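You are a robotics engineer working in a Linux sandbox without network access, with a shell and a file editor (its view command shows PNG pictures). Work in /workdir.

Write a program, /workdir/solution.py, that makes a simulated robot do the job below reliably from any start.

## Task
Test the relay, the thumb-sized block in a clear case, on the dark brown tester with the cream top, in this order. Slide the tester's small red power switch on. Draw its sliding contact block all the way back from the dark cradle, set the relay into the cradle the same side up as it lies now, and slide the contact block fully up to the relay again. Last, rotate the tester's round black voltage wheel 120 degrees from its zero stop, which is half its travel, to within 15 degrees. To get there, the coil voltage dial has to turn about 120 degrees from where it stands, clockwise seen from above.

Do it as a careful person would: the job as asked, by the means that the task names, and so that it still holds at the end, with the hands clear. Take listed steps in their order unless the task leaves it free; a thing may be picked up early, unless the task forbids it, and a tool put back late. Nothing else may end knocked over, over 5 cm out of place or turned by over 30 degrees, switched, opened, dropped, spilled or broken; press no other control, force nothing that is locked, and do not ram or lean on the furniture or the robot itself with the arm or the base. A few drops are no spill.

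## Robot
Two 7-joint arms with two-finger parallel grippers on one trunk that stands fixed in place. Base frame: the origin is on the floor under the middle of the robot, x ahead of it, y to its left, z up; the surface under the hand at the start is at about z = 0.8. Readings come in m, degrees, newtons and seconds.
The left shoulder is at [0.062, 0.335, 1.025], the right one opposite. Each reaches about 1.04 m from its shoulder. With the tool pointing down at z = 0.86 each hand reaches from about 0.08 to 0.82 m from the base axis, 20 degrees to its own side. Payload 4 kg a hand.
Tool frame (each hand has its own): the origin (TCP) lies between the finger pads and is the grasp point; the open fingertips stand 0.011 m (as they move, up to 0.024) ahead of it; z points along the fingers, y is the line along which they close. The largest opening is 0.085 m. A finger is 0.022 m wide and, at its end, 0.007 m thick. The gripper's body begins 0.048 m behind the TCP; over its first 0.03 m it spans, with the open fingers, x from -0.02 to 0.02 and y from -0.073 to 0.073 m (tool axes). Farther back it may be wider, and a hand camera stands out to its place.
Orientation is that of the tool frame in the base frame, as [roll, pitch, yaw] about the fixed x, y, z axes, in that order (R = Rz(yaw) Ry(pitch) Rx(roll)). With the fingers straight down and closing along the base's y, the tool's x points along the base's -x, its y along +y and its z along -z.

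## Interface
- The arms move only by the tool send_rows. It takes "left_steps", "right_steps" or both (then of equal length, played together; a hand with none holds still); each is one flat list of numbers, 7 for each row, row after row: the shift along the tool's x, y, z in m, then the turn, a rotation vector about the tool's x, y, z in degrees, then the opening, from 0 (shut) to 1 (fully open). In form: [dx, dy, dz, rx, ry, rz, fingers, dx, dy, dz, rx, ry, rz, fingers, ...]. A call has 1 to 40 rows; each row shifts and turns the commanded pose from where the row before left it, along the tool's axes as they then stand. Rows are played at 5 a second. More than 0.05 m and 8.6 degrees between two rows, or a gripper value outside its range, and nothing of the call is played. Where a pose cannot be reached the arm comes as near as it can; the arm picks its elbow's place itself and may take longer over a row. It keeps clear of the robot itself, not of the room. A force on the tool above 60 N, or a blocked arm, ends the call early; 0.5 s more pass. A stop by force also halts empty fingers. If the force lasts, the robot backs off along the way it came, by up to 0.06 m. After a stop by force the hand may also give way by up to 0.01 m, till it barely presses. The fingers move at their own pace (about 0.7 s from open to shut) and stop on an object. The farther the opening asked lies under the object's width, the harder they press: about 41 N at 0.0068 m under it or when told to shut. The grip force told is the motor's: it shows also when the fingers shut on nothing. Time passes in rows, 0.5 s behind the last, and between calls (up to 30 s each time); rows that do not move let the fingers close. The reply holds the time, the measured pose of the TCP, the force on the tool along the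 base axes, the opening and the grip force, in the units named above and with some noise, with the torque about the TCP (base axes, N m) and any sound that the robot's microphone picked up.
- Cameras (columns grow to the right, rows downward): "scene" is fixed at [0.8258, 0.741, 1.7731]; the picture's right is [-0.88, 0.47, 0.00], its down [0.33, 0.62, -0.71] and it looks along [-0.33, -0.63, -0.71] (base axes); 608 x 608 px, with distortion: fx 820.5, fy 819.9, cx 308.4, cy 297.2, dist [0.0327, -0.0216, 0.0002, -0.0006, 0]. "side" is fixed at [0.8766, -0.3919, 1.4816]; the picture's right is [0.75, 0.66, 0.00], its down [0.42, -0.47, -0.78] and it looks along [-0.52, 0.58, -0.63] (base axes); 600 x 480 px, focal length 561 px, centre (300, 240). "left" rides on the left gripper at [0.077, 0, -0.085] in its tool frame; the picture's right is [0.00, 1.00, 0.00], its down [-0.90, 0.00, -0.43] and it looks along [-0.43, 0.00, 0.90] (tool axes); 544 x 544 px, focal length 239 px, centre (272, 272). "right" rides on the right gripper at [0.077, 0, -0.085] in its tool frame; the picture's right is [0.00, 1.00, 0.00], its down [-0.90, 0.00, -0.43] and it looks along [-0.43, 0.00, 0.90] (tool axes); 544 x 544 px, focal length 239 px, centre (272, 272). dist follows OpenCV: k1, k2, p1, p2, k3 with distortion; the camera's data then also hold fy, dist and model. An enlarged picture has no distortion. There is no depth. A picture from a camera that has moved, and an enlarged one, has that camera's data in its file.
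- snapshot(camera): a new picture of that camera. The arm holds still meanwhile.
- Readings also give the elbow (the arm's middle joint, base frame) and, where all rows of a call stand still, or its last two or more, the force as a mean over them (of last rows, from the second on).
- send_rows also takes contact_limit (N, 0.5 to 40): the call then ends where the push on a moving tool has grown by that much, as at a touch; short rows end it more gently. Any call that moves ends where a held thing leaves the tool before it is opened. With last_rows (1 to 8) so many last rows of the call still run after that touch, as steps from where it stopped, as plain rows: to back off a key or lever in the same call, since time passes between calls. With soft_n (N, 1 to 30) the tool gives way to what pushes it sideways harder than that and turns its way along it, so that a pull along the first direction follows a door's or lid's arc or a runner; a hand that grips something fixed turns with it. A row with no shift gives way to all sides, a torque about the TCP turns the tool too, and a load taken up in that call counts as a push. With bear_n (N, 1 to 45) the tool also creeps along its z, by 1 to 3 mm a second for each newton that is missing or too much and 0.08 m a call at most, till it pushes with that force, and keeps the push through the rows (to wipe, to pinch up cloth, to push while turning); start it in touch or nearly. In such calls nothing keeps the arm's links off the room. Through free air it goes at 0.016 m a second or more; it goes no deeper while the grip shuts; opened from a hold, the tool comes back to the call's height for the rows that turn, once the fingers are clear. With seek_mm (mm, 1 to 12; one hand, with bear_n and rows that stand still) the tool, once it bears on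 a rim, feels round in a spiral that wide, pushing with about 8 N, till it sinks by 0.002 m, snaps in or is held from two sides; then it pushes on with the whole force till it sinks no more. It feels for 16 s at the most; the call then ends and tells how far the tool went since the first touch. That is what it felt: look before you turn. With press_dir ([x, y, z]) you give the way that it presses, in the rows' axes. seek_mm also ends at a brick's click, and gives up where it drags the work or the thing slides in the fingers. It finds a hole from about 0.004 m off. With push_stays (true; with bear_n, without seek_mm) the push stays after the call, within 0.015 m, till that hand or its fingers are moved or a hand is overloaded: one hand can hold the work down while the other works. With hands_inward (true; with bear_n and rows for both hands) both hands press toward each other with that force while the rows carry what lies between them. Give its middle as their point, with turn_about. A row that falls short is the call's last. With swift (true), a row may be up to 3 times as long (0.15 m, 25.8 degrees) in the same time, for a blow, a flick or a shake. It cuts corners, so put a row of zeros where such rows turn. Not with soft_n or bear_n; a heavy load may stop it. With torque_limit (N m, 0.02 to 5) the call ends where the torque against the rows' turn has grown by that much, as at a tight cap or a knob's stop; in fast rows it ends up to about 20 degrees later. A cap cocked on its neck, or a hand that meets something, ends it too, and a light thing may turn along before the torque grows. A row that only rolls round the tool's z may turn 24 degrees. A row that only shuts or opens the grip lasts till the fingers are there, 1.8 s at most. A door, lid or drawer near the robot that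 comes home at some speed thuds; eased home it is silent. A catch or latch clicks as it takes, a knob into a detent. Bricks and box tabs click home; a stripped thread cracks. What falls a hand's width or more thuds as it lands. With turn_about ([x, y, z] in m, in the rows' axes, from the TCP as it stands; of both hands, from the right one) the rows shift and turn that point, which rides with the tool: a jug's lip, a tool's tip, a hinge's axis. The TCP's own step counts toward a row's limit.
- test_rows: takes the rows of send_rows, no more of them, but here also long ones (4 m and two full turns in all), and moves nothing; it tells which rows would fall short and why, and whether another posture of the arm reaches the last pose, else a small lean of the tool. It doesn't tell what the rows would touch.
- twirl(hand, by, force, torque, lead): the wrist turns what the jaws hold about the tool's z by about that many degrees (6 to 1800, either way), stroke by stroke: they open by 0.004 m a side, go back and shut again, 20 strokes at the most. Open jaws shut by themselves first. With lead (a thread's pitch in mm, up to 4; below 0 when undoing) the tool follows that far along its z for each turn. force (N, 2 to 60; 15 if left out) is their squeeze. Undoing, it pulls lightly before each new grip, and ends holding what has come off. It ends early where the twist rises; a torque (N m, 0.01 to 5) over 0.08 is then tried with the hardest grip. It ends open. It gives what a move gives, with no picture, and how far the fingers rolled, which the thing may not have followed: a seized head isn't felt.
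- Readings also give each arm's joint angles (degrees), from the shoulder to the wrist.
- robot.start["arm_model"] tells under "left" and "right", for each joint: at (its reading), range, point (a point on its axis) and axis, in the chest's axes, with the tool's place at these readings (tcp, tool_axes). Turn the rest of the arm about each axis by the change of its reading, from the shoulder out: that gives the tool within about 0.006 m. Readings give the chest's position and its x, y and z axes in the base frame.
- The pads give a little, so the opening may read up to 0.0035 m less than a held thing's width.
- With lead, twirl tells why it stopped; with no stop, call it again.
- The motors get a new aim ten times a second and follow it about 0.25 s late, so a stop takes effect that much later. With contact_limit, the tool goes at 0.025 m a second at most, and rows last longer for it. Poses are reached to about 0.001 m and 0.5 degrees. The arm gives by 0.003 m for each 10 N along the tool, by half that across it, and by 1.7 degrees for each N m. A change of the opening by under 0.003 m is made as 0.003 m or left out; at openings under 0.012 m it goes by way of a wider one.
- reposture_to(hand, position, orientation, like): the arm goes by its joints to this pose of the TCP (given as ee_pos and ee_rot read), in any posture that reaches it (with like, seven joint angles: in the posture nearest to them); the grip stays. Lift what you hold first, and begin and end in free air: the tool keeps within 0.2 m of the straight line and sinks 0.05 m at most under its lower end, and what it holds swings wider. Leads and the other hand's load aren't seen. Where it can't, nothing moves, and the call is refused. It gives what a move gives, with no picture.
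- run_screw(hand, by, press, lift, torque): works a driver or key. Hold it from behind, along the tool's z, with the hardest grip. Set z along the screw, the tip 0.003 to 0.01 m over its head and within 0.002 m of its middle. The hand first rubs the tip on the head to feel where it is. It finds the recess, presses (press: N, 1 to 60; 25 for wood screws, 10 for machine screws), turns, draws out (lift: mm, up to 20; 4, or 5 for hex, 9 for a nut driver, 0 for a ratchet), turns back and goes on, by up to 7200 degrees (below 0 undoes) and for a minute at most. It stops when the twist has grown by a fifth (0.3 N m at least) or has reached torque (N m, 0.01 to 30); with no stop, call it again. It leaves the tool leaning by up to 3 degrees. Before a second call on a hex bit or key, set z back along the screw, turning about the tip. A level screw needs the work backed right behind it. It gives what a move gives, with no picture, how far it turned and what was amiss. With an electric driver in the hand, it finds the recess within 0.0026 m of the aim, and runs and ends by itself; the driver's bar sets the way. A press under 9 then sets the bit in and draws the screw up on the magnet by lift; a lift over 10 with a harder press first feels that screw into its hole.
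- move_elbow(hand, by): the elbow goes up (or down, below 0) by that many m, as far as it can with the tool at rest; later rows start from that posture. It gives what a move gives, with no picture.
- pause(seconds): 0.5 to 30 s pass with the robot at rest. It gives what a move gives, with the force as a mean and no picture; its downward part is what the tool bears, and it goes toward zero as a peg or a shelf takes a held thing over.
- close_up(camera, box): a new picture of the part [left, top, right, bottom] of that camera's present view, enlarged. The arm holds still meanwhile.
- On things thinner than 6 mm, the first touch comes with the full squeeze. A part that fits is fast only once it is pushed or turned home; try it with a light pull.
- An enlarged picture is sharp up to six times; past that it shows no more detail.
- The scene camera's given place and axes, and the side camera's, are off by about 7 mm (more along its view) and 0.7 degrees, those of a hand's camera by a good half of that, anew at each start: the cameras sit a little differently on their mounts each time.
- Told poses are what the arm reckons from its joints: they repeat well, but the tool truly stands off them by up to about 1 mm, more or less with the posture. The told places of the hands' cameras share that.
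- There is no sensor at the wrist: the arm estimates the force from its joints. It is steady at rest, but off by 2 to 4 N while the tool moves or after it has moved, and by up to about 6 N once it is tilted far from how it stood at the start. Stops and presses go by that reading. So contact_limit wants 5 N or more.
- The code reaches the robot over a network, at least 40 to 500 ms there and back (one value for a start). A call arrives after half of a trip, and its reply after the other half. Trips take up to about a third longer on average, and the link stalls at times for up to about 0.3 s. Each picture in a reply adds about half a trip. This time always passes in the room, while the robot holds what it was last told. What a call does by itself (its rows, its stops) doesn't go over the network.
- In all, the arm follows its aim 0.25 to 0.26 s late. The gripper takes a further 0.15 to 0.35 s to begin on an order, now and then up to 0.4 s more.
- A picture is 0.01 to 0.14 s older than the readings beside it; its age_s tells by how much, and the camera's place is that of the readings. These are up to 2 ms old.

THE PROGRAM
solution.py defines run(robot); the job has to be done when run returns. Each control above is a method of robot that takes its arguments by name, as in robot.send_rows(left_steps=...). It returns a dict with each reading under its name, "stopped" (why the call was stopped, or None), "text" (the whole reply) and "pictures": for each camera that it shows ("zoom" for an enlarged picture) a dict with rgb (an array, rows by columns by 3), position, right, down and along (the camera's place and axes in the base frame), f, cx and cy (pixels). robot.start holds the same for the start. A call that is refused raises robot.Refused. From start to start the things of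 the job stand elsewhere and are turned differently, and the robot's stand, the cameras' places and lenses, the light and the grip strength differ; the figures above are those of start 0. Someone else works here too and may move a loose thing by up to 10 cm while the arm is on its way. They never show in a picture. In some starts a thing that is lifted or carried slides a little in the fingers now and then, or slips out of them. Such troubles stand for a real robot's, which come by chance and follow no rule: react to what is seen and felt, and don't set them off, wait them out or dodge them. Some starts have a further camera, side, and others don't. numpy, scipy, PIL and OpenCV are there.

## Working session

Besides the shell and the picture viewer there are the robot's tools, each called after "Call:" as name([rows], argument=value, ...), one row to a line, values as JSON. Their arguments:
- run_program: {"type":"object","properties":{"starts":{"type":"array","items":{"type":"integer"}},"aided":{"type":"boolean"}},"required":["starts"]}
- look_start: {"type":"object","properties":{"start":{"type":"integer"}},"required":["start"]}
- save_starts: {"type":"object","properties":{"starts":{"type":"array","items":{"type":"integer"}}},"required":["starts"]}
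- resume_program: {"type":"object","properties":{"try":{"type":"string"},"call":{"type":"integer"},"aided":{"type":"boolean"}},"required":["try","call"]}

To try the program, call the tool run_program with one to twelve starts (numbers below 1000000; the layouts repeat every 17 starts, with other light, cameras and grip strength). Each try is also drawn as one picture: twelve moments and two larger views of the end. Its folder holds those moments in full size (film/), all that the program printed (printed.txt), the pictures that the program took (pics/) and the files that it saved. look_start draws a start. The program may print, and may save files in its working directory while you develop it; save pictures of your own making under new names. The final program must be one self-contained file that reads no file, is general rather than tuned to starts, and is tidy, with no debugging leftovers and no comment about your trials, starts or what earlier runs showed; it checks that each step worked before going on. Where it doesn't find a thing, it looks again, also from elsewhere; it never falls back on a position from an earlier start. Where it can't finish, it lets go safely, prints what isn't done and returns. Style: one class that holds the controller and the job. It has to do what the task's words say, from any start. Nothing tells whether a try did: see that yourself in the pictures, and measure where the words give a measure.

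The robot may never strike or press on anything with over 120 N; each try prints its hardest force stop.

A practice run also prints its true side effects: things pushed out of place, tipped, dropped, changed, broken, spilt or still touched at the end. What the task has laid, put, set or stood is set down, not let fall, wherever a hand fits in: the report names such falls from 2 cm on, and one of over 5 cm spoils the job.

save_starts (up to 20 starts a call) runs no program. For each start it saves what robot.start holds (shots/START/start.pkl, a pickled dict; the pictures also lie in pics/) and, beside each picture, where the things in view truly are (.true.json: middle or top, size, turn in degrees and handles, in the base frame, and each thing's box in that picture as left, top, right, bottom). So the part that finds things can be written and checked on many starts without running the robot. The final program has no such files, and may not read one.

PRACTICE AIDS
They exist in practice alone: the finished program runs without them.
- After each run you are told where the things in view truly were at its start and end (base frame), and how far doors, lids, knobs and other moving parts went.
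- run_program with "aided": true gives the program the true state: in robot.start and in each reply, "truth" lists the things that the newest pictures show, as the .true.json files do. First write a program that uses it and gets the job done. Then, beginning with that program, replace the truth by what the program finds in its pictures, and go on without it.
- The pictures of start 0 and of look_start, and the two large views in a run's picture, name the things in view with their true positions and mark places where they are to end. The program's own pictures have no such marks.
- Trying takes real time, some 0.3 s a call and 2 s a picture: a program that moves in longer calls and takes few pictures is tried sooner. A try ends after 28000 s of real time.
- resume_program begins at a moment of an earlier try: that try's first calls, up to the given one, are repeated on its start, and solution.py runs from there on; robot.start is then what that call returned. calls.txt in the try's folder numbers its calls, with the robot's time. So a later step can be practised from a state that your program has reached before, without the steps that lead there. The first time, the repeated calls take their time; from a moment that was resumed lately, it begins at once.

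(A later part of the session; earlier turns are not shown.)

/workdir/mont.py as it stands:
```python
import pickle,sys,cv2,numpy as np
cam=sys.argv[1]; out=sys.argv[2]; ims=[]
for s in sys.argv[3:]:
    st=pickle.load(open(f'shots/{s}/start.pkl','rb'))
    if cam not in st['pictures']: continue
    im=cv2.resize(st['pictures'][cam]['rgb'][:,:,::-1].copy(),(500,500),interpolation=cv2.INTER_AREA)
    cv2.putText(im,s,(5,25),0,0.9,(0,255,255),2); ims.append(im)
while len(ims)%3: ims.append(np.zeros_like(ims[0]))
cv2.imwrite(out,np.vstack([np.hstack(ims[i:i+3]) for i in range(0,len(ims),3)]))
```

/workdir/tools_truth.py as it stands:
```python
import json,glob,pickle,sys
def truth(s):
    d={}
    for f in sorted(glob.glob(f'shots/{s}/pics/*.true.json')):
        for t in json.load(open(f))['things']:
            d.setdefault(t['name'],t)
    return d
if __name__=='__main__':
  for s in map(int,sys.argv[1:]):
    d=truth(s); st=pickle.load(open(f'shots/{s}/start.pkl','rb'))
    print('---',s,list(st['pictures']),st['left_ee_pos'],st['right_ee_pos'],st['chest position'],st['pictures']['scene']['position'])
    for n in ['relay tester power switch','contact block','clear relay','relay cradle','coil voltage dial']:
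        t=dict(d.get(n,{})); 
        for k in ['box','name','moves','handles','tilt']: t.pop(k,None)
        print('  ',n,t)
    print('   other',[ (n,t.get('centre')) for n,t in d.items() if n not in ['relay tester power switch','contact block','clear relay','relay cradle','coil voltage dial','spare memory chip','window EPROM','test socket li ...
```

View /workdir/v/a.png

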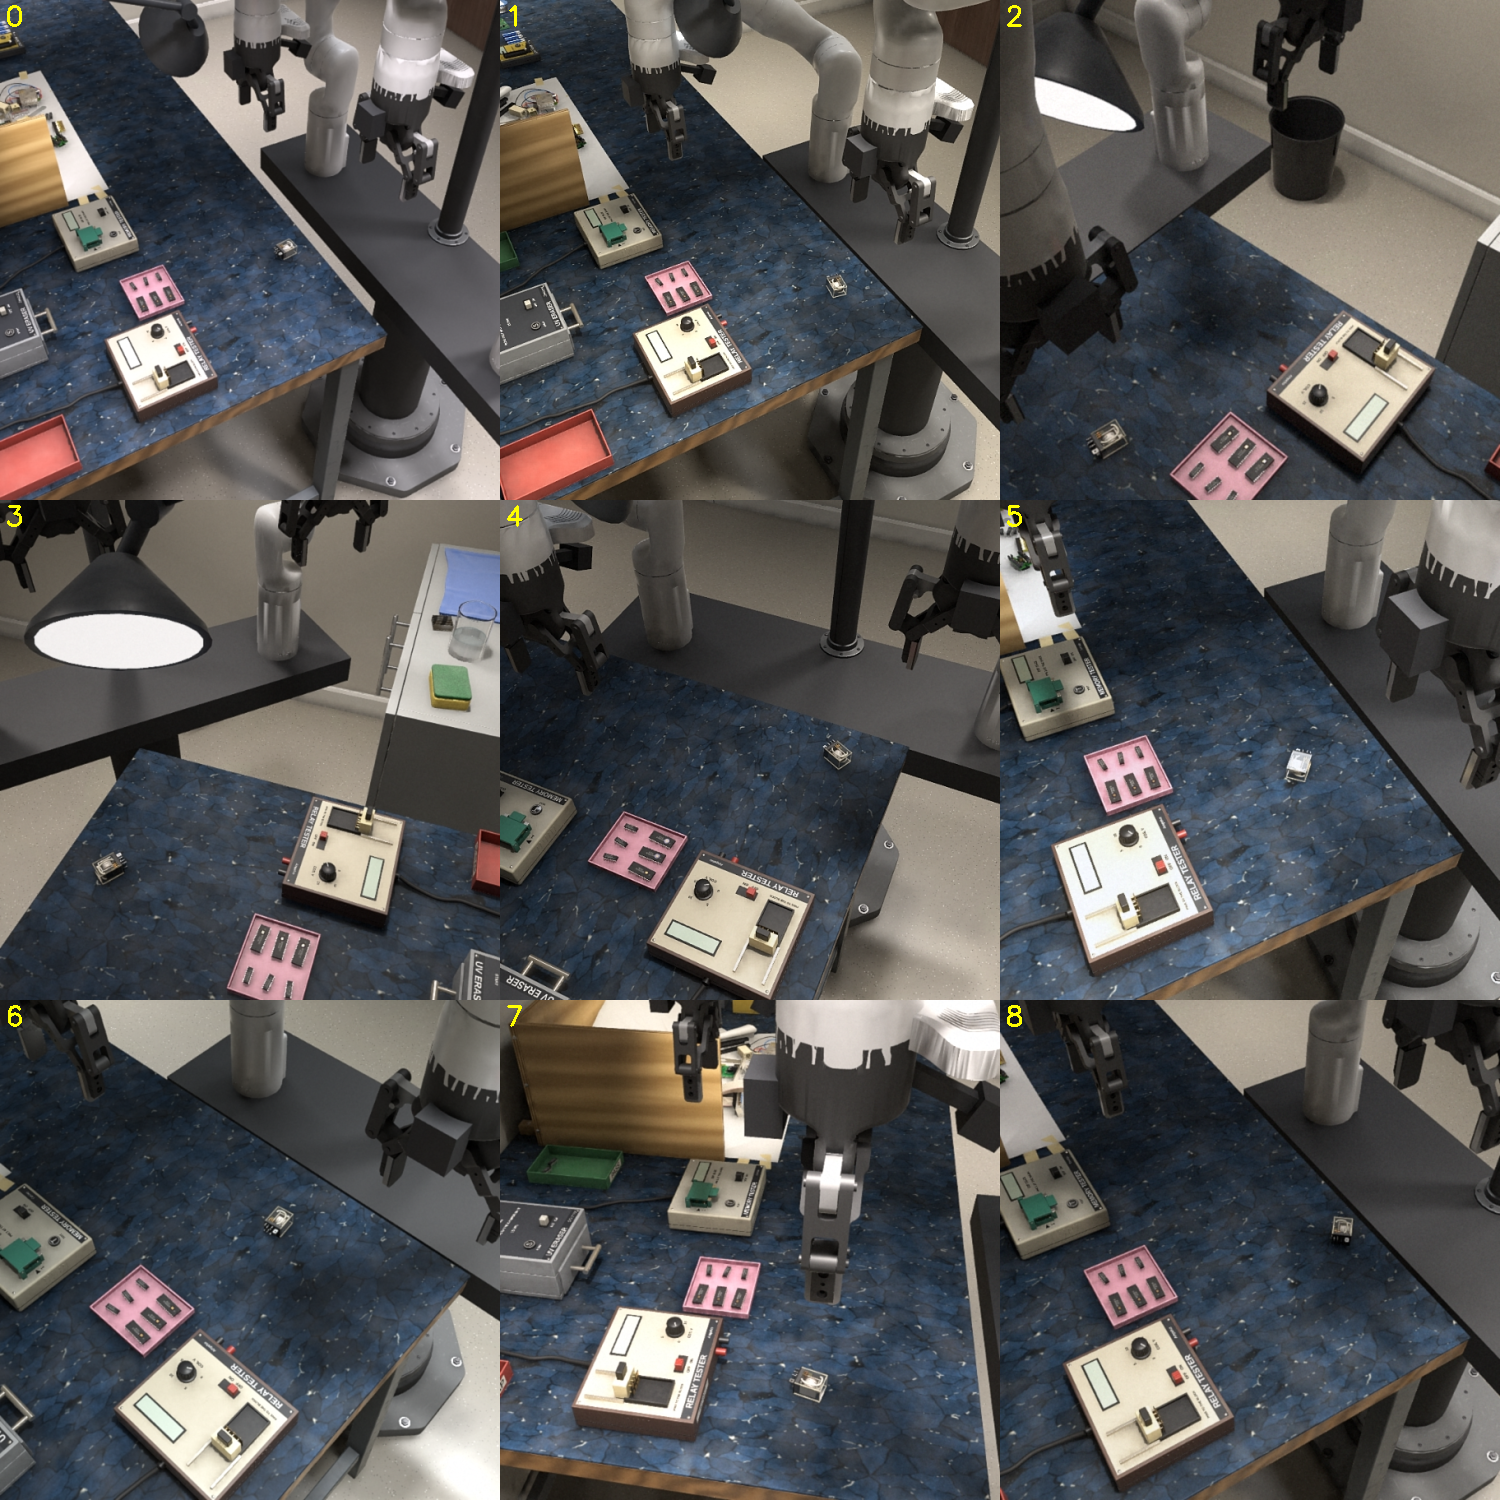

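View /workdir/v/b.png

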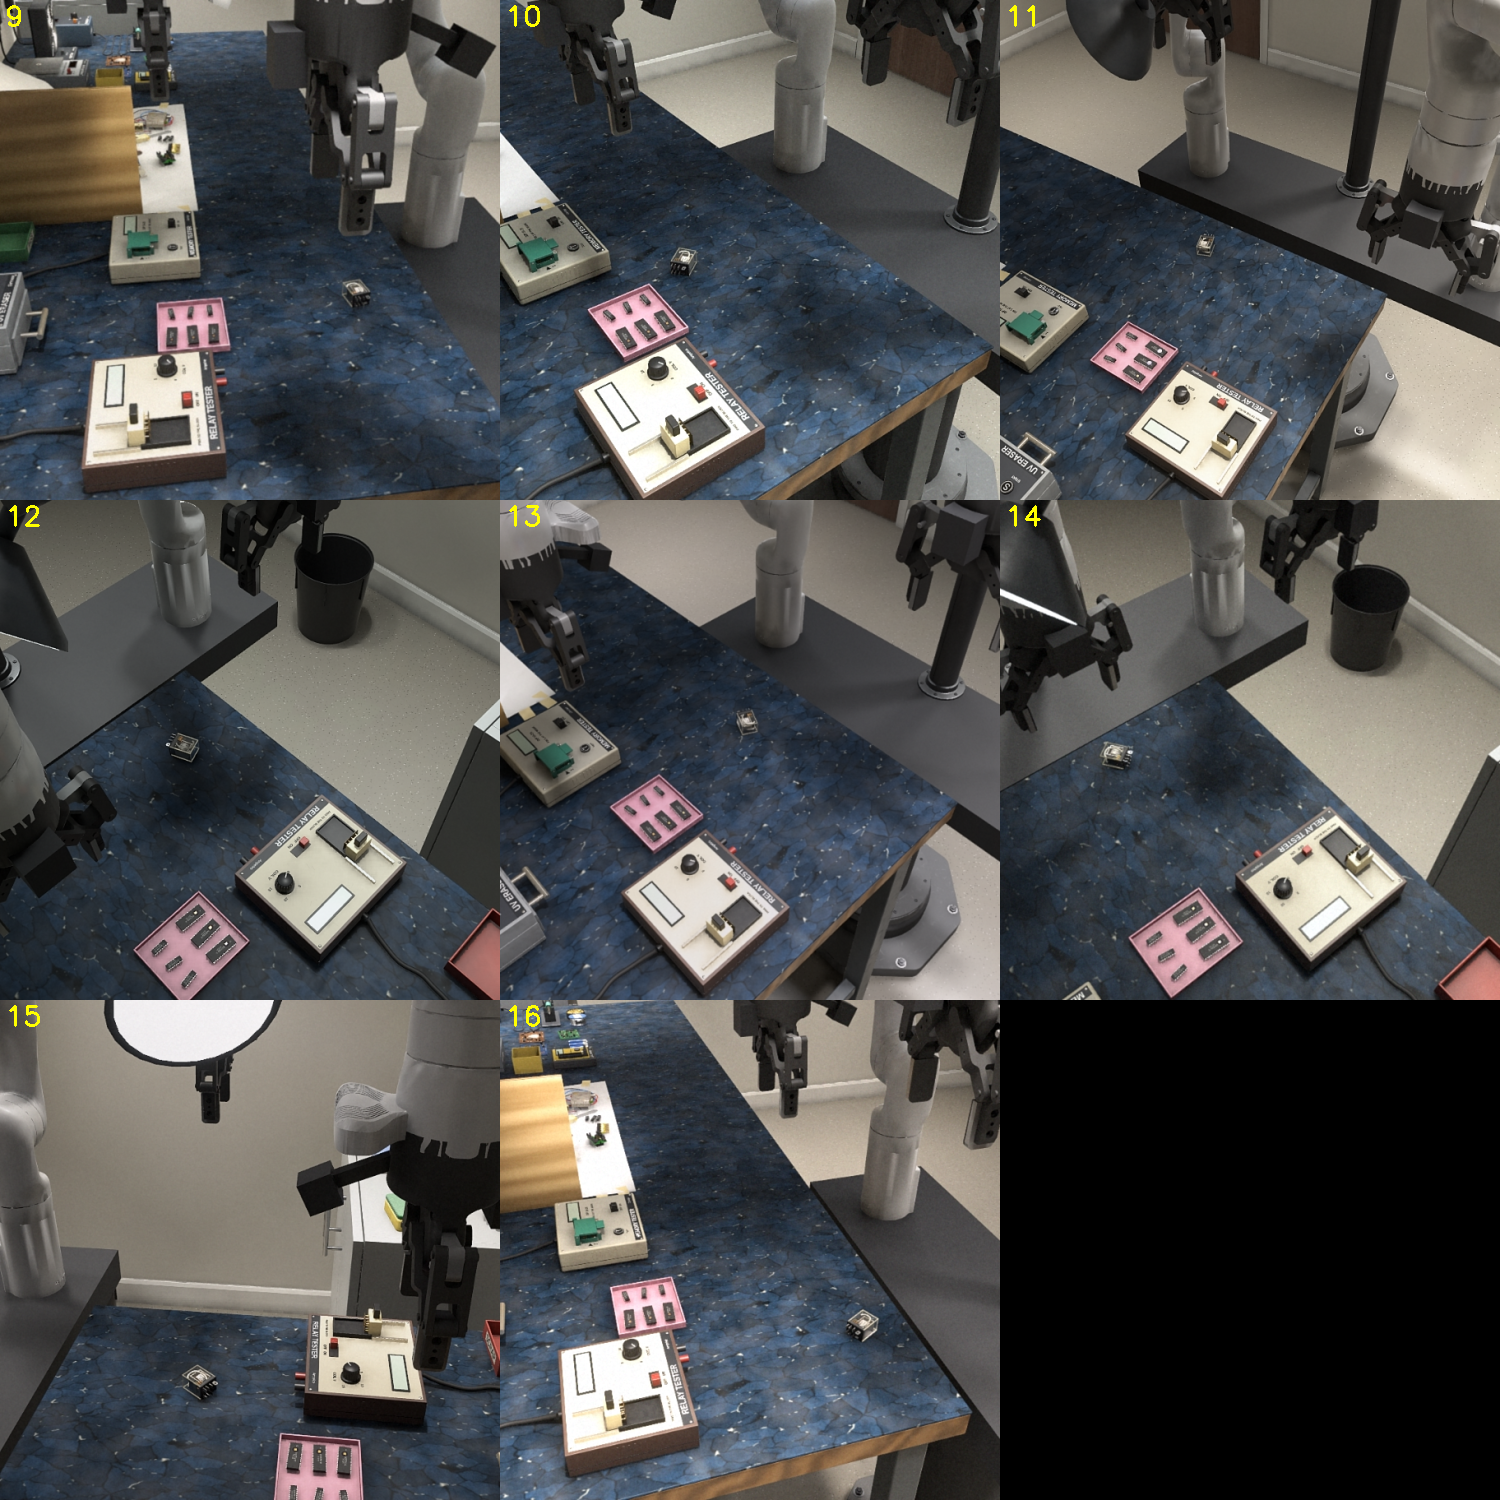

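```bash
cd /workdir; python3 mont.py side v/a.png 0 1 2 3 4 5 6 7 8;  python3 mont.py left v/b.png 1 3 5 7 9 11
```

```text
(no output)
```

View /workdir/v/a.png

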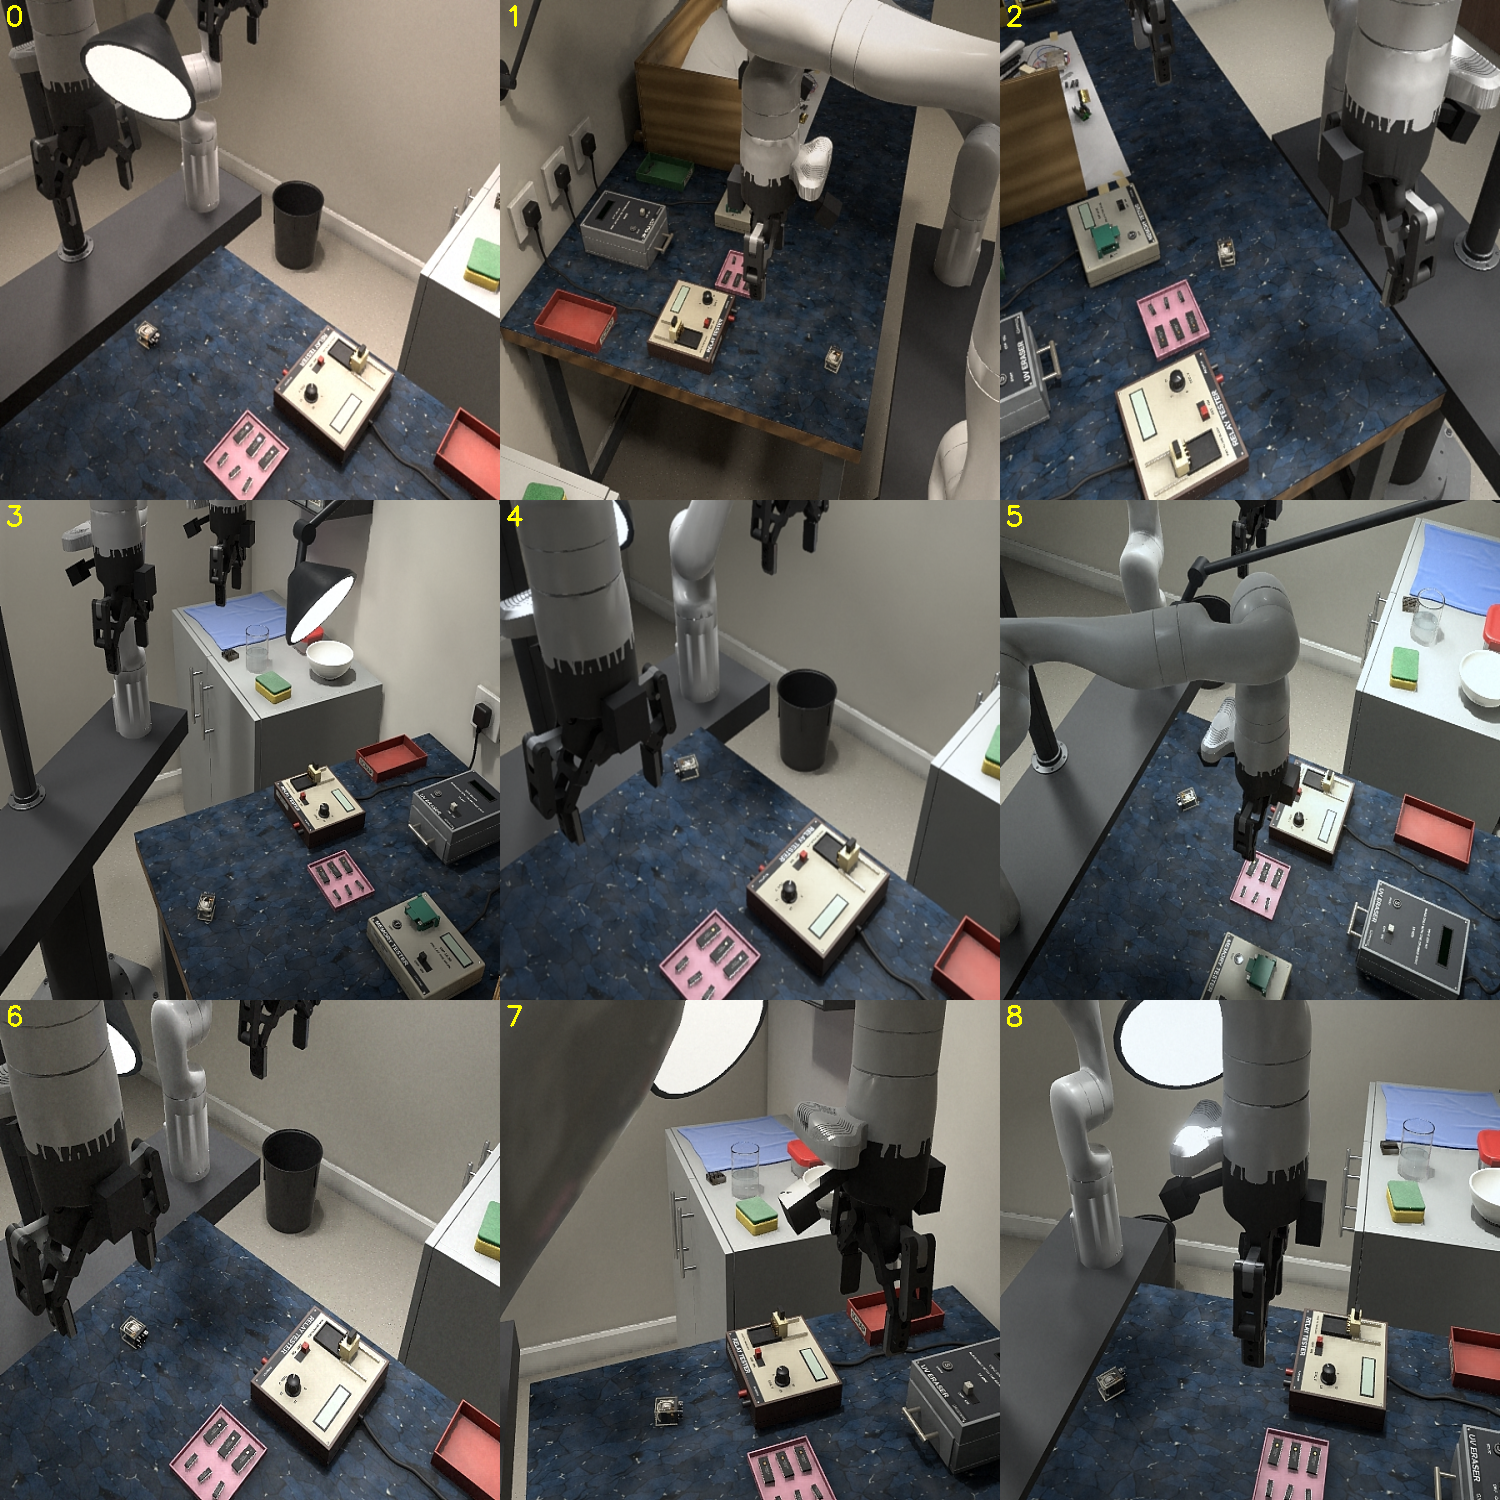

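View /workdir/v/b.png

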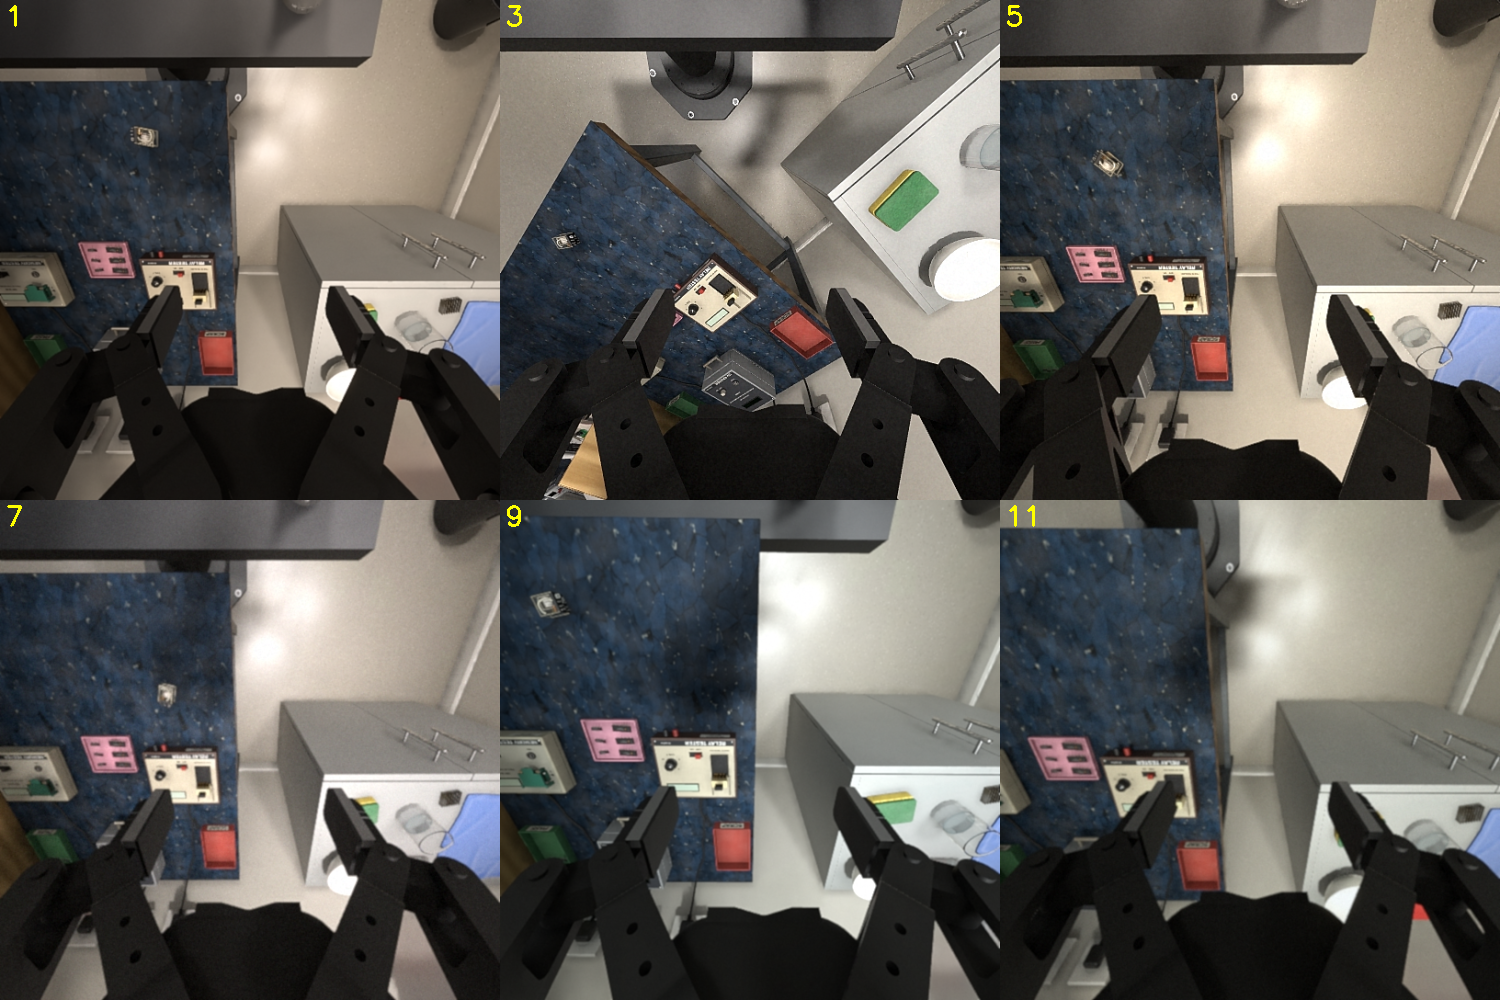

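```bash
cd /workdir; cat > geo.py <<'E'
import numpy as np,pickle,cv2
from scipy.spatial.transform import Rotation as Rot
def load(s): return pickle.load(open(f'shots/{s}/start.pkl','rb'))
def ray(p,u,v):
    x=(u-p['cx'])/p['f']; y=(v-p['cy'])/p.get('fy',p['f'])
    d=np.array(p['right'])*x+np.array(p['down'])*y+np.array(p['along']); return np.array(p['position']),d/np.linalg.norm(d)
def proj(p,X):
    d=np.array(X)-p['position']; z=d@p['along']; return np.stack([p['cx']+p['f']*(d@p['right'])/z,p['cy']+p.get('fy',p['f'])*(d@p['down'])/z],-1)
def tri(rs):
    A=np.zeros((3,3));b=np.zeros(3)
    for o,d in rs:
        M=np.eye(3)-np.outer(d,d);A+=M;b+=M@o
    X=np.linalg.solve(A,b); return X,[np.linalg.norm(np.cross(X-o,d)) for o,d in rs]
E
python3 -c "
from geo import *
np.set_printoptions(precision=3,suppress=True)
s=load(0)['pictures']
print(tri([ray(s['scene'],212,50),ray(s['side'],167,72)]))
s=load(3)['pictures']
print(tri([ray(s['scene'],118*608/500,141*608/500),ray(s['side'],322*1.2,108*.96)]))
print('apex',tri([ray(s['scene'],125*608/500,50*608/500),ray(s['side'],300*1.2,62*.96)]))
for i in range(17):
    st=load(i)
    for h in ['left','right']:
        p=st['pictures'][h]; R=Rot.from_euler('xyz',st[h+'_ee_rot'],degrees=True).as_matrix()
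        print(i,h,R.T@(p['position']-np.array(st[h+'_ee_pos'])),R.T@p['along'],R.T@p['right'],p['f'],p['rgb'].shape,p.get('dist'),p.get('model'), st[h+'_ee_rot'])
for i in range(17):
    p=load(i)['pictures']['scene']; print(i,p['f'],p['rgb'].shape,p.get('dist'),p.get('model'), load(i)['left_joint angles'],load(i)['left_elbow'])
"
```

```text
(array([ 0.497, -0.125,  1.29 ]), [np.float64(0.0084907198840319), np.float64(0.008490719884031953)])
(array([ 0.692, -0.142,  1.291]), [np.float64(0.0016253800468177017), np.float64(0.0016253800468178788)])
apex (array([ 0.652, -0.119,  1.331]), [np.float64(0.0013839955678290282), np.float64(0.0013839955678290666)])
0 left [ 0.077 -0.001 -0.085] [-0.429 -0.     0.903] [-0.001  1.    -0.001] 238.9 (544, 544, 3) None None [-180.0, 0.1, 180.0]
0 right [ 0.076  0.001 -0.085] [-0.431 -0.001  0.902] [-0.002  1.    -0.   ] 238.9 (544, 544, 3) None None [180.0, 0.1, 180.0]
1 left [ 0.077 -0.001 -0.085] [-0.431  0.001  0.903] [0.002 1.    0.   ] 238.9 (544, 544, 3) None None [-179.9, 0.0, 180.0]
1 right [ 0.076  0.    -0.086] [-0.43   0.     0.903] [0.002 1.    0.001] 238.9 (544, 544, 3) None None [179.9, 0.1, 179.9]
2 left [ 0.076  0.001 -0.085] [-0.428 -0.001  0.904] [0.    1.    0.001] 238.9 (544, 544, 3) None None [-180.0, 0.1, 179.9]
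2 right [ 0.077 -0.    -0.085] [-0.429 -0.     0.903] [-0.001  1.     0.   ] 238.9 (544, 544, 3) None None [180.0, 0.0, -180.0]
3 left [ 0.077 -0.    -0.085] [-0.43   0.001  0.903] [ 0.     1.    -0.001] 238.9 (544, 544, 3) None None [-180.0, 0.0, 180.0]
3 right [ 0.077 -0.    -0.085] [-0.43  -0.     0.903] [-0.001  1.    -0.001] 238.9 (544, 544, 3) None None [-180.0, 0.0, -179.9]
4 left [ 0.078 -0.    -0.085] [-0.43  -0.001  0.903] [-0.001  1.     0.   ] 238.9 (544, 544, 3) None None [180.0, 0.1, 180.0]
4 right [ 0.076 -0.001 -0.085] [-0.43   0.001  0.903] [-0.001  1.    -0.002] 238.9 (544, 544, 3) None None [-180.0, 0.1, 180.0]
5 left [ 0.076  0.001 -0.085] [-0.431 -0.001  0.903] [0.    1.    0.001] 238.9 (544, 544, 3) None None [180.0, 0.1, -180.0]
5 right [ 0.078  0.    -0.085] [-0.43  -0.     0.903] [-0.  1.  0.] 238.9 (544, 544, 3) None None [180.0, 0.0, -180.0]
6 left [ 0.076  0.001 -0.085] [-0.428 -0.     0.904] [-0.002  1.    -0.   ] 238.9 (544, 544, 3) None None [-180.0, 0.0, 180.0]
6 right [ 0.077  0.    -0.085] [-0.43   0.     0.903] [-0.001  1.    -0.001] 238.9 (544, 544, 3) None None [-180.0, 0.0, -179.9]
7 left [ 0.077  0.001 -0.085] [-0.432 -0.     0.902] [0.001 1.    0.001] 238.9 (544, 544, 3) None None [180.0, 0.0, 180.0]
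7 right [ 0.077 -0.    -0.085] [-0.432 -0.     0.902] [-0.  1.  0.] 238.9 (544, 544, 3) None None [-179.8, 0.1, -179.9]
8 left [ 0.077 -0.001 -0.085] [-0.43   0.003  0.903] [ 0.002  1.    -0.002] 238.9 (544, 544, 3) None None [-179.9, -0.1, 180.0]
8 right [ 0.076 -0.    -0.085] [-0.43   0.002  0.903] [ 0.001  1.    -0.002] 238.9 (544, 544, 3) None None [180.0, 0.0, -180.0]
9 left [ 0.077 -0.001 -0.085] [-0.431  0.     0.902] [0.002 1.    0.001] 238.9 (544, 544, 3) None None [179.9, 0.2, -180.0]
9 right [ 0.076  0.    -0.086] [-0.431  0.001  0.902] [0.002 1.    0.   ] 238.9 (544, 544, 3) None None [-180.0, 0.0, 179.9]
10 left [ 0.077 -0.    -0.085] [-0.432  0.001  0.902] [ 0.     1.    -0.001] 238.9 (544, 544, 3) None None [-179.9, 0.1, 180.0]
10 right [ 0.076 -0.001 -0.085] [-0.432  0.002  0.902] [ 0.001  1.    -0.002] 238.9 (544, 544, 3) None None [180.0, 0.0, 180.0]
11 left [ 0.077 -0.001 -0.085] [-0.431  0.     0.903] [0.001 1.    0.   ] 238.9 (544, 544, 3) None None [179.9, -0.1, 179.9]
11 right [ 0.076  0.    -0.085] [-0.429 -0.     0.903] [0.001 1.    0.001] 238.9 (544, 544, 3) None None [180.0, 0.0, 180.0]
12 left [ 0.078  0.    -0.085] [-0.431  0.001  0.902] [-0.     1.    -0.001] 238.9 (544, 544, 3) None None [180.0, 0.0, 180.0]
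12 right [ 0.076 -0.001 -0.086] [-0.43   0.     0.903] [-0.     1.    -0.001] 238.9 (544, 544, 3) None None [-180.0, 0.0, 179.9]
13 left [ 0.078  0.    -0.085] [-0.43   0.001  0.903] [ 0.001  1.    -0.001] 238.9 (544, 544, 3) None None [-180.0, 0.0, -180.0]
13 right [ 0.077 -0.    -0.085] [-0.431 -0.     0.902] [-0.  1.  0.] 238.9 (544, 544, 3) None None [-180.0, 0.0, -180.0]
14 left [ 0.076  0.    -0.085] [-0.431 -0.001  0.902] [0.    1.    0.001] 238.9 (544, 544, 3) None None [-180.0, 0.0, 179.9]
14 right [ 0.077  0.    -0.085] [-0.43  -0.001  0.903] [-0.001  1.     0.001] 238.9 (544, 544, 3) None None [-180.0, 0.0, 180.0]
15 left [ 0.076  0.001 -0.085] [-0.432 -0.     0.902] [0.001 1.    0.001] 238.9 (544, 544, 3) None None [-180.0, -0.1, -180.0]
15 right [ 0.078  0.    -0.085] [-0.431 -0.     0.902] [0.001 1.    0.001] 238.9 (544, 544, 3) None None [180.0, 0.0, 180.0]
16 left [ 0.077 -0.001 -0.085] [-0.432  0.     0.902] [-0.  1. -0.] 238.9 (544, 544, 3) None None [-179.9, 0.1, 180.0]
16 right [ 0.078  0.001 -0.085] [-0.432  0.     0.902] [-0.  1. -0.] 238.9 (544, 544, 3) None None [179.9, 0.1, 180.0]
0 820.5 (608, 608, 3) [ 0.033 -0.022  0.    -0.001  0.   ] radial [23.3, -1.6, -3.9, 81.5, -0.1, 100.1, 152.8] [0.051, 0.3397, 1.4451]
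1 820.5 (608, 608, 3) [ 0.033 -0.022  0.    -0.001  0.   ] radial [-12.9, 5.3, -30.7, 80.4, 2.6, 95.0, 162.6] [0.0931, 0.344, 1.444]
2 820.0 (608, 608, 3) [ 0.033 -0.022  0.    -0.001  0.   ] radial [-5.5, 11.9, -33.8, 79.9, 6.6, 90.1, 152.3] [0.1421, 0.3439, 1.4371]
3 691.3 (608, 608, 3) [ 0.033 -0.022  0.    -0.001  0.   ] radial [-4.5, 8.7, -27.6, 78.0, 4.0, 94.3, 157.4] [0.1201, 0.341, 1.4408]
4 745.2 (608, 608, 3) [ 0.033 -0.022  0.    -0.001  0.   ] radial [127.9, -28.3, 78.1, 89.2, 27.9, 96.2, 132.0] [0.1869, 0.477, 1.3978]
5 820.5 (608, 608, 3) [ 0.033 -0.022  0.    -0.001  0.   ] radial [-14.5, 3.4, -29.2, 82.1, 1.7, 94.7, 165.4] [0.0801, 0.342, 1.4451]
6 815.3 (608, 608, 3) [ 0.033 -0.022  0.    -0.001  0.   ] radial [0.9, 10.6, -24.8, 78.5, 4.4, 91.9, 154.9] [0.1352, 0.3352, 1.4388]
7 820.5 (608, 608, 3) [ 0.033 -0.022  0.    -0.001  0.   ] radial [-5.7, 6.7, -25.5, 76.4, 2.9, 97.6, 160.8] [0.1049, 0.3412, 1.4429]
8 820.5 (608, 608, 3) [ 0.033 -0.022  0.    -0.001  0.   ] radial [25.5, 1.6, -4.5, 77.9, 0.1, 100.5, 149.9] [0.0721, 0.3301, 1.4449]
9 820.5 (608, 608, 3) [ 0.033 -0.022  0.    -0.001  0.   ] radial [127.0, -25.3, 80.4, 87.5, 25.3, 96.2, 135.4] [0.1731, 0.4629, 1.4081]
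10 820.5 (608, 608, 3) [ 0.033 -0.022  0.    -0.001  0.   ] radial [-36.6, 17.1, -74.8, 74.5, 16.8, 100.3, 145.6] [0.149, 0.4079, 1.4291]
11 701.0 (608, 608, 3) [ 0.033 -0.022  0.    -0.001  0.   ] radial [-27.5, 21.6, -53.7, 79.3, 17.3, 87.7, 155.1] [0.19, 0.4069, 1.418]
12 820.5 (608, 608, 3) [ 0.033 -0.022  0.    -0.001  0.   ] radial [-4.7, 12.2, -33.7, 78.2, 6.7, 91.6, 151.8] [0.145, 0.3431, 1.4372]
13 739.7 (608, 608, 3) [ 0.033 -0.022  0.    -0.001  0.   ] radial [18.5, 0.9, -11.2, 81.8, 0.2, 97.4, 150.3] [0.067, 0.3341, 1.4459]
14 796.8 (608, 608, 3) [ 0.033 -0.022  0.    -0.001  0.   ] radial [-23.2, 12.0, -51.6, 85.6, 9.4, 86.8, 151.7] [0.133, 0.37, 1.4371]
15 784.0 (608, 608, 3) [ 0.033 -0.022  0.    -0.001  0.   ] radial [-2.2, 5.8, -20.2, 89.6, 2.0, 85.0, 162.0] [0.1, 0.3371, 1.4441]
16 787.7 (608, 608, 3) [ 0.033 -0.022  0.    -0.001  0.   ] radial [23.6, -2.4, -2.9, 81.8, -0.1, 100.4, 153.5] [0.046, 0.3422, 1.4452]
```

```bash
cd /workdir; python3 -c "
import cv2,numpy as np
from geo import *
ims=[]
for s,c in [(1,'side'),(1,'scene'),(14,'scene'),(14,'side'),(12,'side'),(13,'side')]:
    im=load(s)['pictures'][c]['rgb'][:,:,::-1]; o=np.zeros((608,608,3),np.uint8); o[:im.shape[0],:im.shape[1]]=im[:608,:608]
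    o=(255*(o/255.)**0.7).astype(np.uint8)
    cv2.putText(o,f'{s}{c}',(5,25),0,0.9,(0,255,255),2); ims.append(o)
cv2.imwrite('v/a.png',np.vstack([np.hstack(ims[:3]),np.hstack(ims[3:])]))
"
```

```text
(no output)
```

View /workdir/v/a.png

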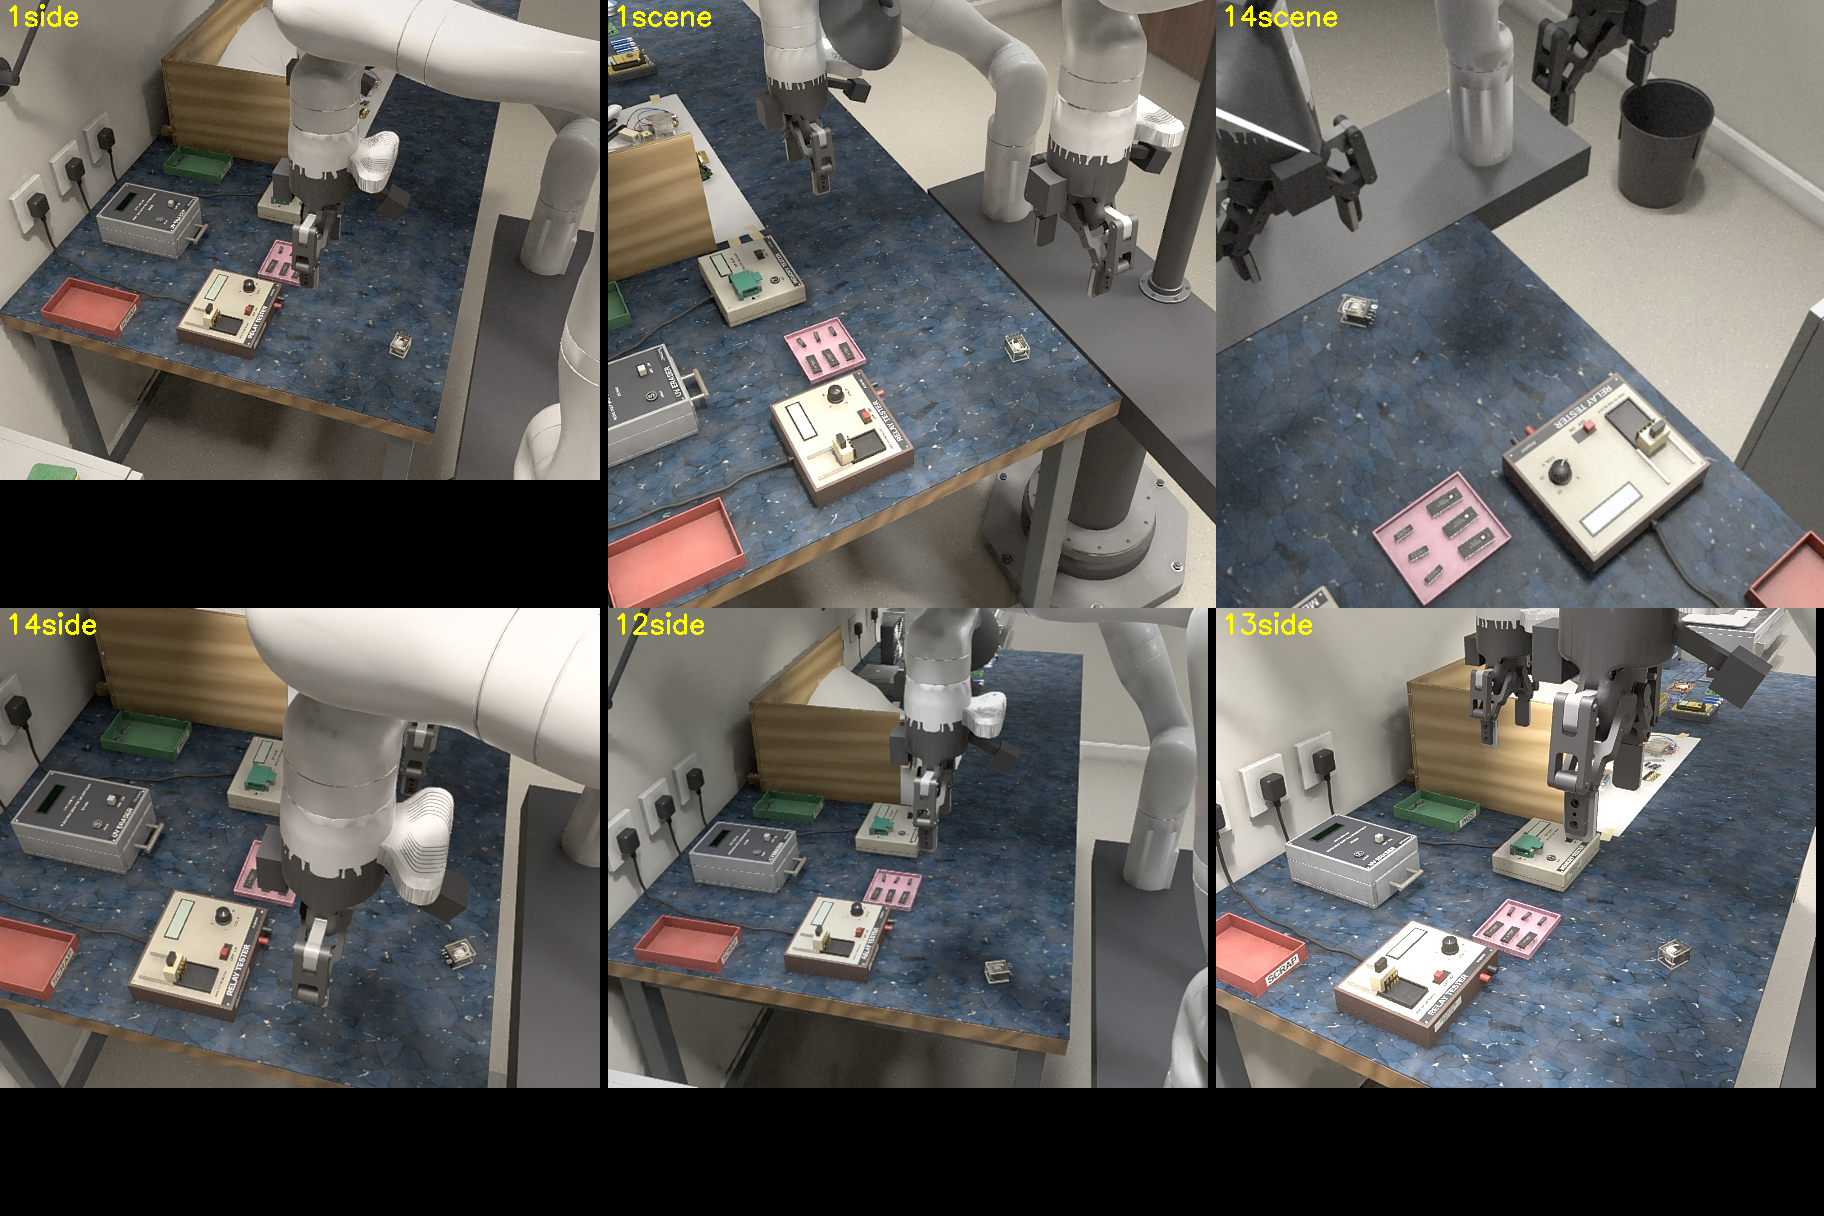

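```bash
cd /workdir; cat > lampfit.py <<'E'
from geo import *
from tools_truth import truth
from scipy.optimize import least_squares
np.set_printoptions(precision=3,suppress=True)
def frame(s):
    c=truth(s)['relay cradle']; a=np.radians(c['yaw']+90)
    R=np.array([[np.cos(a),-np.sin(a),0],[np.sin(a),np.cos(a),0],[0,0,1]]); return R,np.array([c['top'][0],c['top'][1],0])
obs=[]
for s,c,(u,v) in [(0,'side',(167,78)),(3,'scene',(143,171)),(3,'side',(388,108)),(15,'scene',(230,25)),(7,'side',(260,50)),(8,'side',(190,40)),(2,'scene',(110,130))]:
    p=load(s)['pictures'][c]; g=p['rgb'].min(2); m=(g>g[v,u]-25).astype(np.uint8)
    n,l=cv2.connectedComponents(m); cs,_=cv2.findContours((l==l[v,u]).astype(np.uint8),0,1); pts=max(cs,key=len)[:,0]
    R,t=frame(s); rs=[ray(p,*q) for q in pts[::3] if q[1]>1]
    obs.append((R.T@(rs[0][0]-t),np.array([r[1] for r in rs])@R)); print(s,c,len(pts),g[v,u])
def res(x):
    c=x[:3]; n=np.array([x[3],x[4],-1]); n/=np.linalg.norm(n); o=[]
    for O,D in obs:
        P=O+D*(((c-O)@n)/(D@n))[:,None]; o.append(np.linalg.norm(P-c,axis=1)-x[5])
    return np.concatenate(o)
r=least_squares(res,[-.14,-.26,1.28,.5,0,.05],loss='cauchy',f_scale=.005); print(r.x,np.median(abs(r.fun)))
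for s in range(17):
    R,t=frame(s); L=R@r.x[:3]+t; st=load(s); print(s,L,'right axis dist',np.linalg.norm(L[:2]-st['right_ee_pos'][:2]).round(3),'relay dist',np.linalg.norm(L[:2]-truth(s)['clear relay']['centre'][:2]).round(3),st['right_elbow'],st['right_joint angles'])
E
python3 lampfit.py
```

```text
0 side 277 248
3 scene 429 240
3 side 163 252
15 scene 437 239
7 side 325 237
8 side 334 240
2 scene 280 253
[      -0.159       -0.258        1.288 -5785895.418 16454352.747
        0.041] 0.008641768563202666
0 [ 0.479 -0.13   1.288] right axis dist 0.124 relay dist 0.169 [0.112, -0.3249, 1.4419] [12.3, 7.5, -25.9, 87.0, 3.3, 86.2, 141.8]
1 [ 0.429 -0.13   1.288] right axis dist 0.096 relay dist 0.224 [0.3629, -0.4259, 1.3009] [-15.5, 49.9, -91.4, 68.4, 52.3, 104.7, 121.4]
2 [ 0.429 -0.13   1.288] right axis dist 0.11 relay dist 0.033 [0.2369, -0.3881, 1.4019] [-15.6, 27.0, -52.5, 68.6, 21.1, 93.9, 147.7]
3 [ 0.678 -0.142  1.288] right axis dist 0.321 relay dist 0.168 [0.1111, -0.3071, 1.442] [30.2, 7.7, -6.5, 74.7, 0.9, 97.6, 143.5]
4 [ 0.429 -0.13   1.288] right axis dist 0.096 relay dist 0.275 [0.262, -0.3558, 1.393] [-5.3, 29.5, -43.6, 69.6, 19.8, 88.2, 145.1]
5 [ 0.429 -0.13   1.288] right axis dist 0.148 relay dist 0.159 [0.313, -0.334, 1.3608] [0.7, 37.5, -40.0, 55.1, 23.1, 94.0, 147.3]
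6 [ 0.429 -0.13   1.288] right axis dist 0.098 relay dist 0.13 [0.2429, -0.3439, 1.403] [-2.1, 26.4, -36.5, 62.2, 15.4, 95.8, 150.3]
7 [ 0.429 -0.13   1.288] right axis dist 0.167 relay dist 0.194 [0.3201, -0.351, 1.3549] [-3.0, 38.9, -43.4, 53.9, 25.9, 95.1, 149.2]
8 [ 0.429 -0.13   1.288] right axis dist 0.095 relay dist 0.205 [0.2063, -0.1479, 1.3751] [53.4, 32.8, 61.6, 70.2, 151.5, -92.4, 2.6]
9 [ 0.379 -0.08   1.288] right axis dist 0.162 relay dist 0.113 [0.2601, -0.3369, 1.395] [-0.1, 28.9, -37.6, 63.8, 17.1, 92.5, 146.9]
10 [ 0.429 -0.08   1.288] right axis dist 0.107 relay dist 0.028 [0.2882, -0.2851, 1.375] [12.7, 34.0, -29.2, 57.9, 15.8, 91.6, 143.0]
11 [ 0.479 -0.13   1.288] right axis dist 0.129 relay dist 0.142 [0.099, -0.3121, 1.443] [32.1, 5.9, -1.6, 70.9, 0.2, 103.2, 146.4]
12 [ 0.429 -0.13   1.288] right axis dist 0.099 relay dist 0.246 [0.256, -0.372, 1.3949] [-10.0, 29.1, -48.0, 71.8, 21.1, 87.9, 145.0]
13 [ 0.429 -0.13   1.288] right axis dist 0.179 relay dist 0.099 [0.33, -0.311, 1.3468] [5.3, 40.5, -30.7, 46.6, 19.5, 96.7, 152.8]
14 [ 0.429 -0.13   1.288] right axis dist 0.078 relay dist 0.203 [0.143, -0.2979, 1.436] [24.8, 12.5, -17.6, 87.5, 3.8, 80.7, 137.4]
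15 [ 0.429 -0.13   1.288] right axis dist 0.187 relay dist 0.165 [0.3371, -0.3171, 1.3412] [4.0, 41.7, -32.9, 45.0, 21.4, 97.7, 153.2]
16 [ 0.429 -0.13   1.288] right axis dist 0.08 relay dist 0.223 [0.11, -0.3362, 1.443] [1.0, 7.3, -36.5, 94.6, 4.4, 79.4, 141.9]
```

```bash
cd /workdir; cat >> lampfit.py <<'E'
print()
def res(x,ob=obs):
    c=x[:3]; n=np.array([np.cos(x[3])*np.sin(x[4]),np.sin(x[3])*np.sin(x[4]),-np.cos(x[4])]); o=[]
    a=np.cross(n,[0,0,1.]);a/=np.linalg.norm(a);b=np.cross(n,a); th=np.linspace(0,6.283,180)
    C=c+x[5]*(np.outer(np.cos(th),a)+np.outer(np.sin(th),b))
    for O,D in ob:
        o.append(np.linalg.norm(np.cross((C-O)[None],D[:,None]),axis=2).min(1))
    return np.concatenate(o)
for az in range(-180,180,60):
    r=least_squares(res,[-.14,-.26,1.28,np.radians(az),.7,.05],loss='cauchy',f_scale=.005); print(r.x,np.degrees(r.x[3:5]),np.median(abs(r.fun)),r.cost)
E
python3 lampfit.py | tail -6
```

```text
[-0.169 -0.235  1.268 -3.567  0.075  0.052] [-204.365    4.31 ] 0.008067254374686533 0.011023381406852998
[-0.136 -0.273  1.283 -1.301  0.624  0.07 ] [-74.52   35.742] 0.004382853281383026 0.008726863321794792
[-0.151 -0.262  1.285 -1.102  0.921  0.053] [-63.166  52.754] 0.0026646356465083823 0.0043750662099254715
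[-0.165 -0.242  1.269  0.198 -0.004  0.052] [11.371 -0.239] 0.008327371783869879 0.011075044321896352
[-0.16  -0.253  1.274  1.254  0.108  0.052] [71.872  6.193] 0.008157528698413734 0.011022890058530133
[-0.166 -0.241  1.271  2.124  0.147  0.05 ] [121.673   8.437] 0.008060775264498263 0.010956824379188435
```

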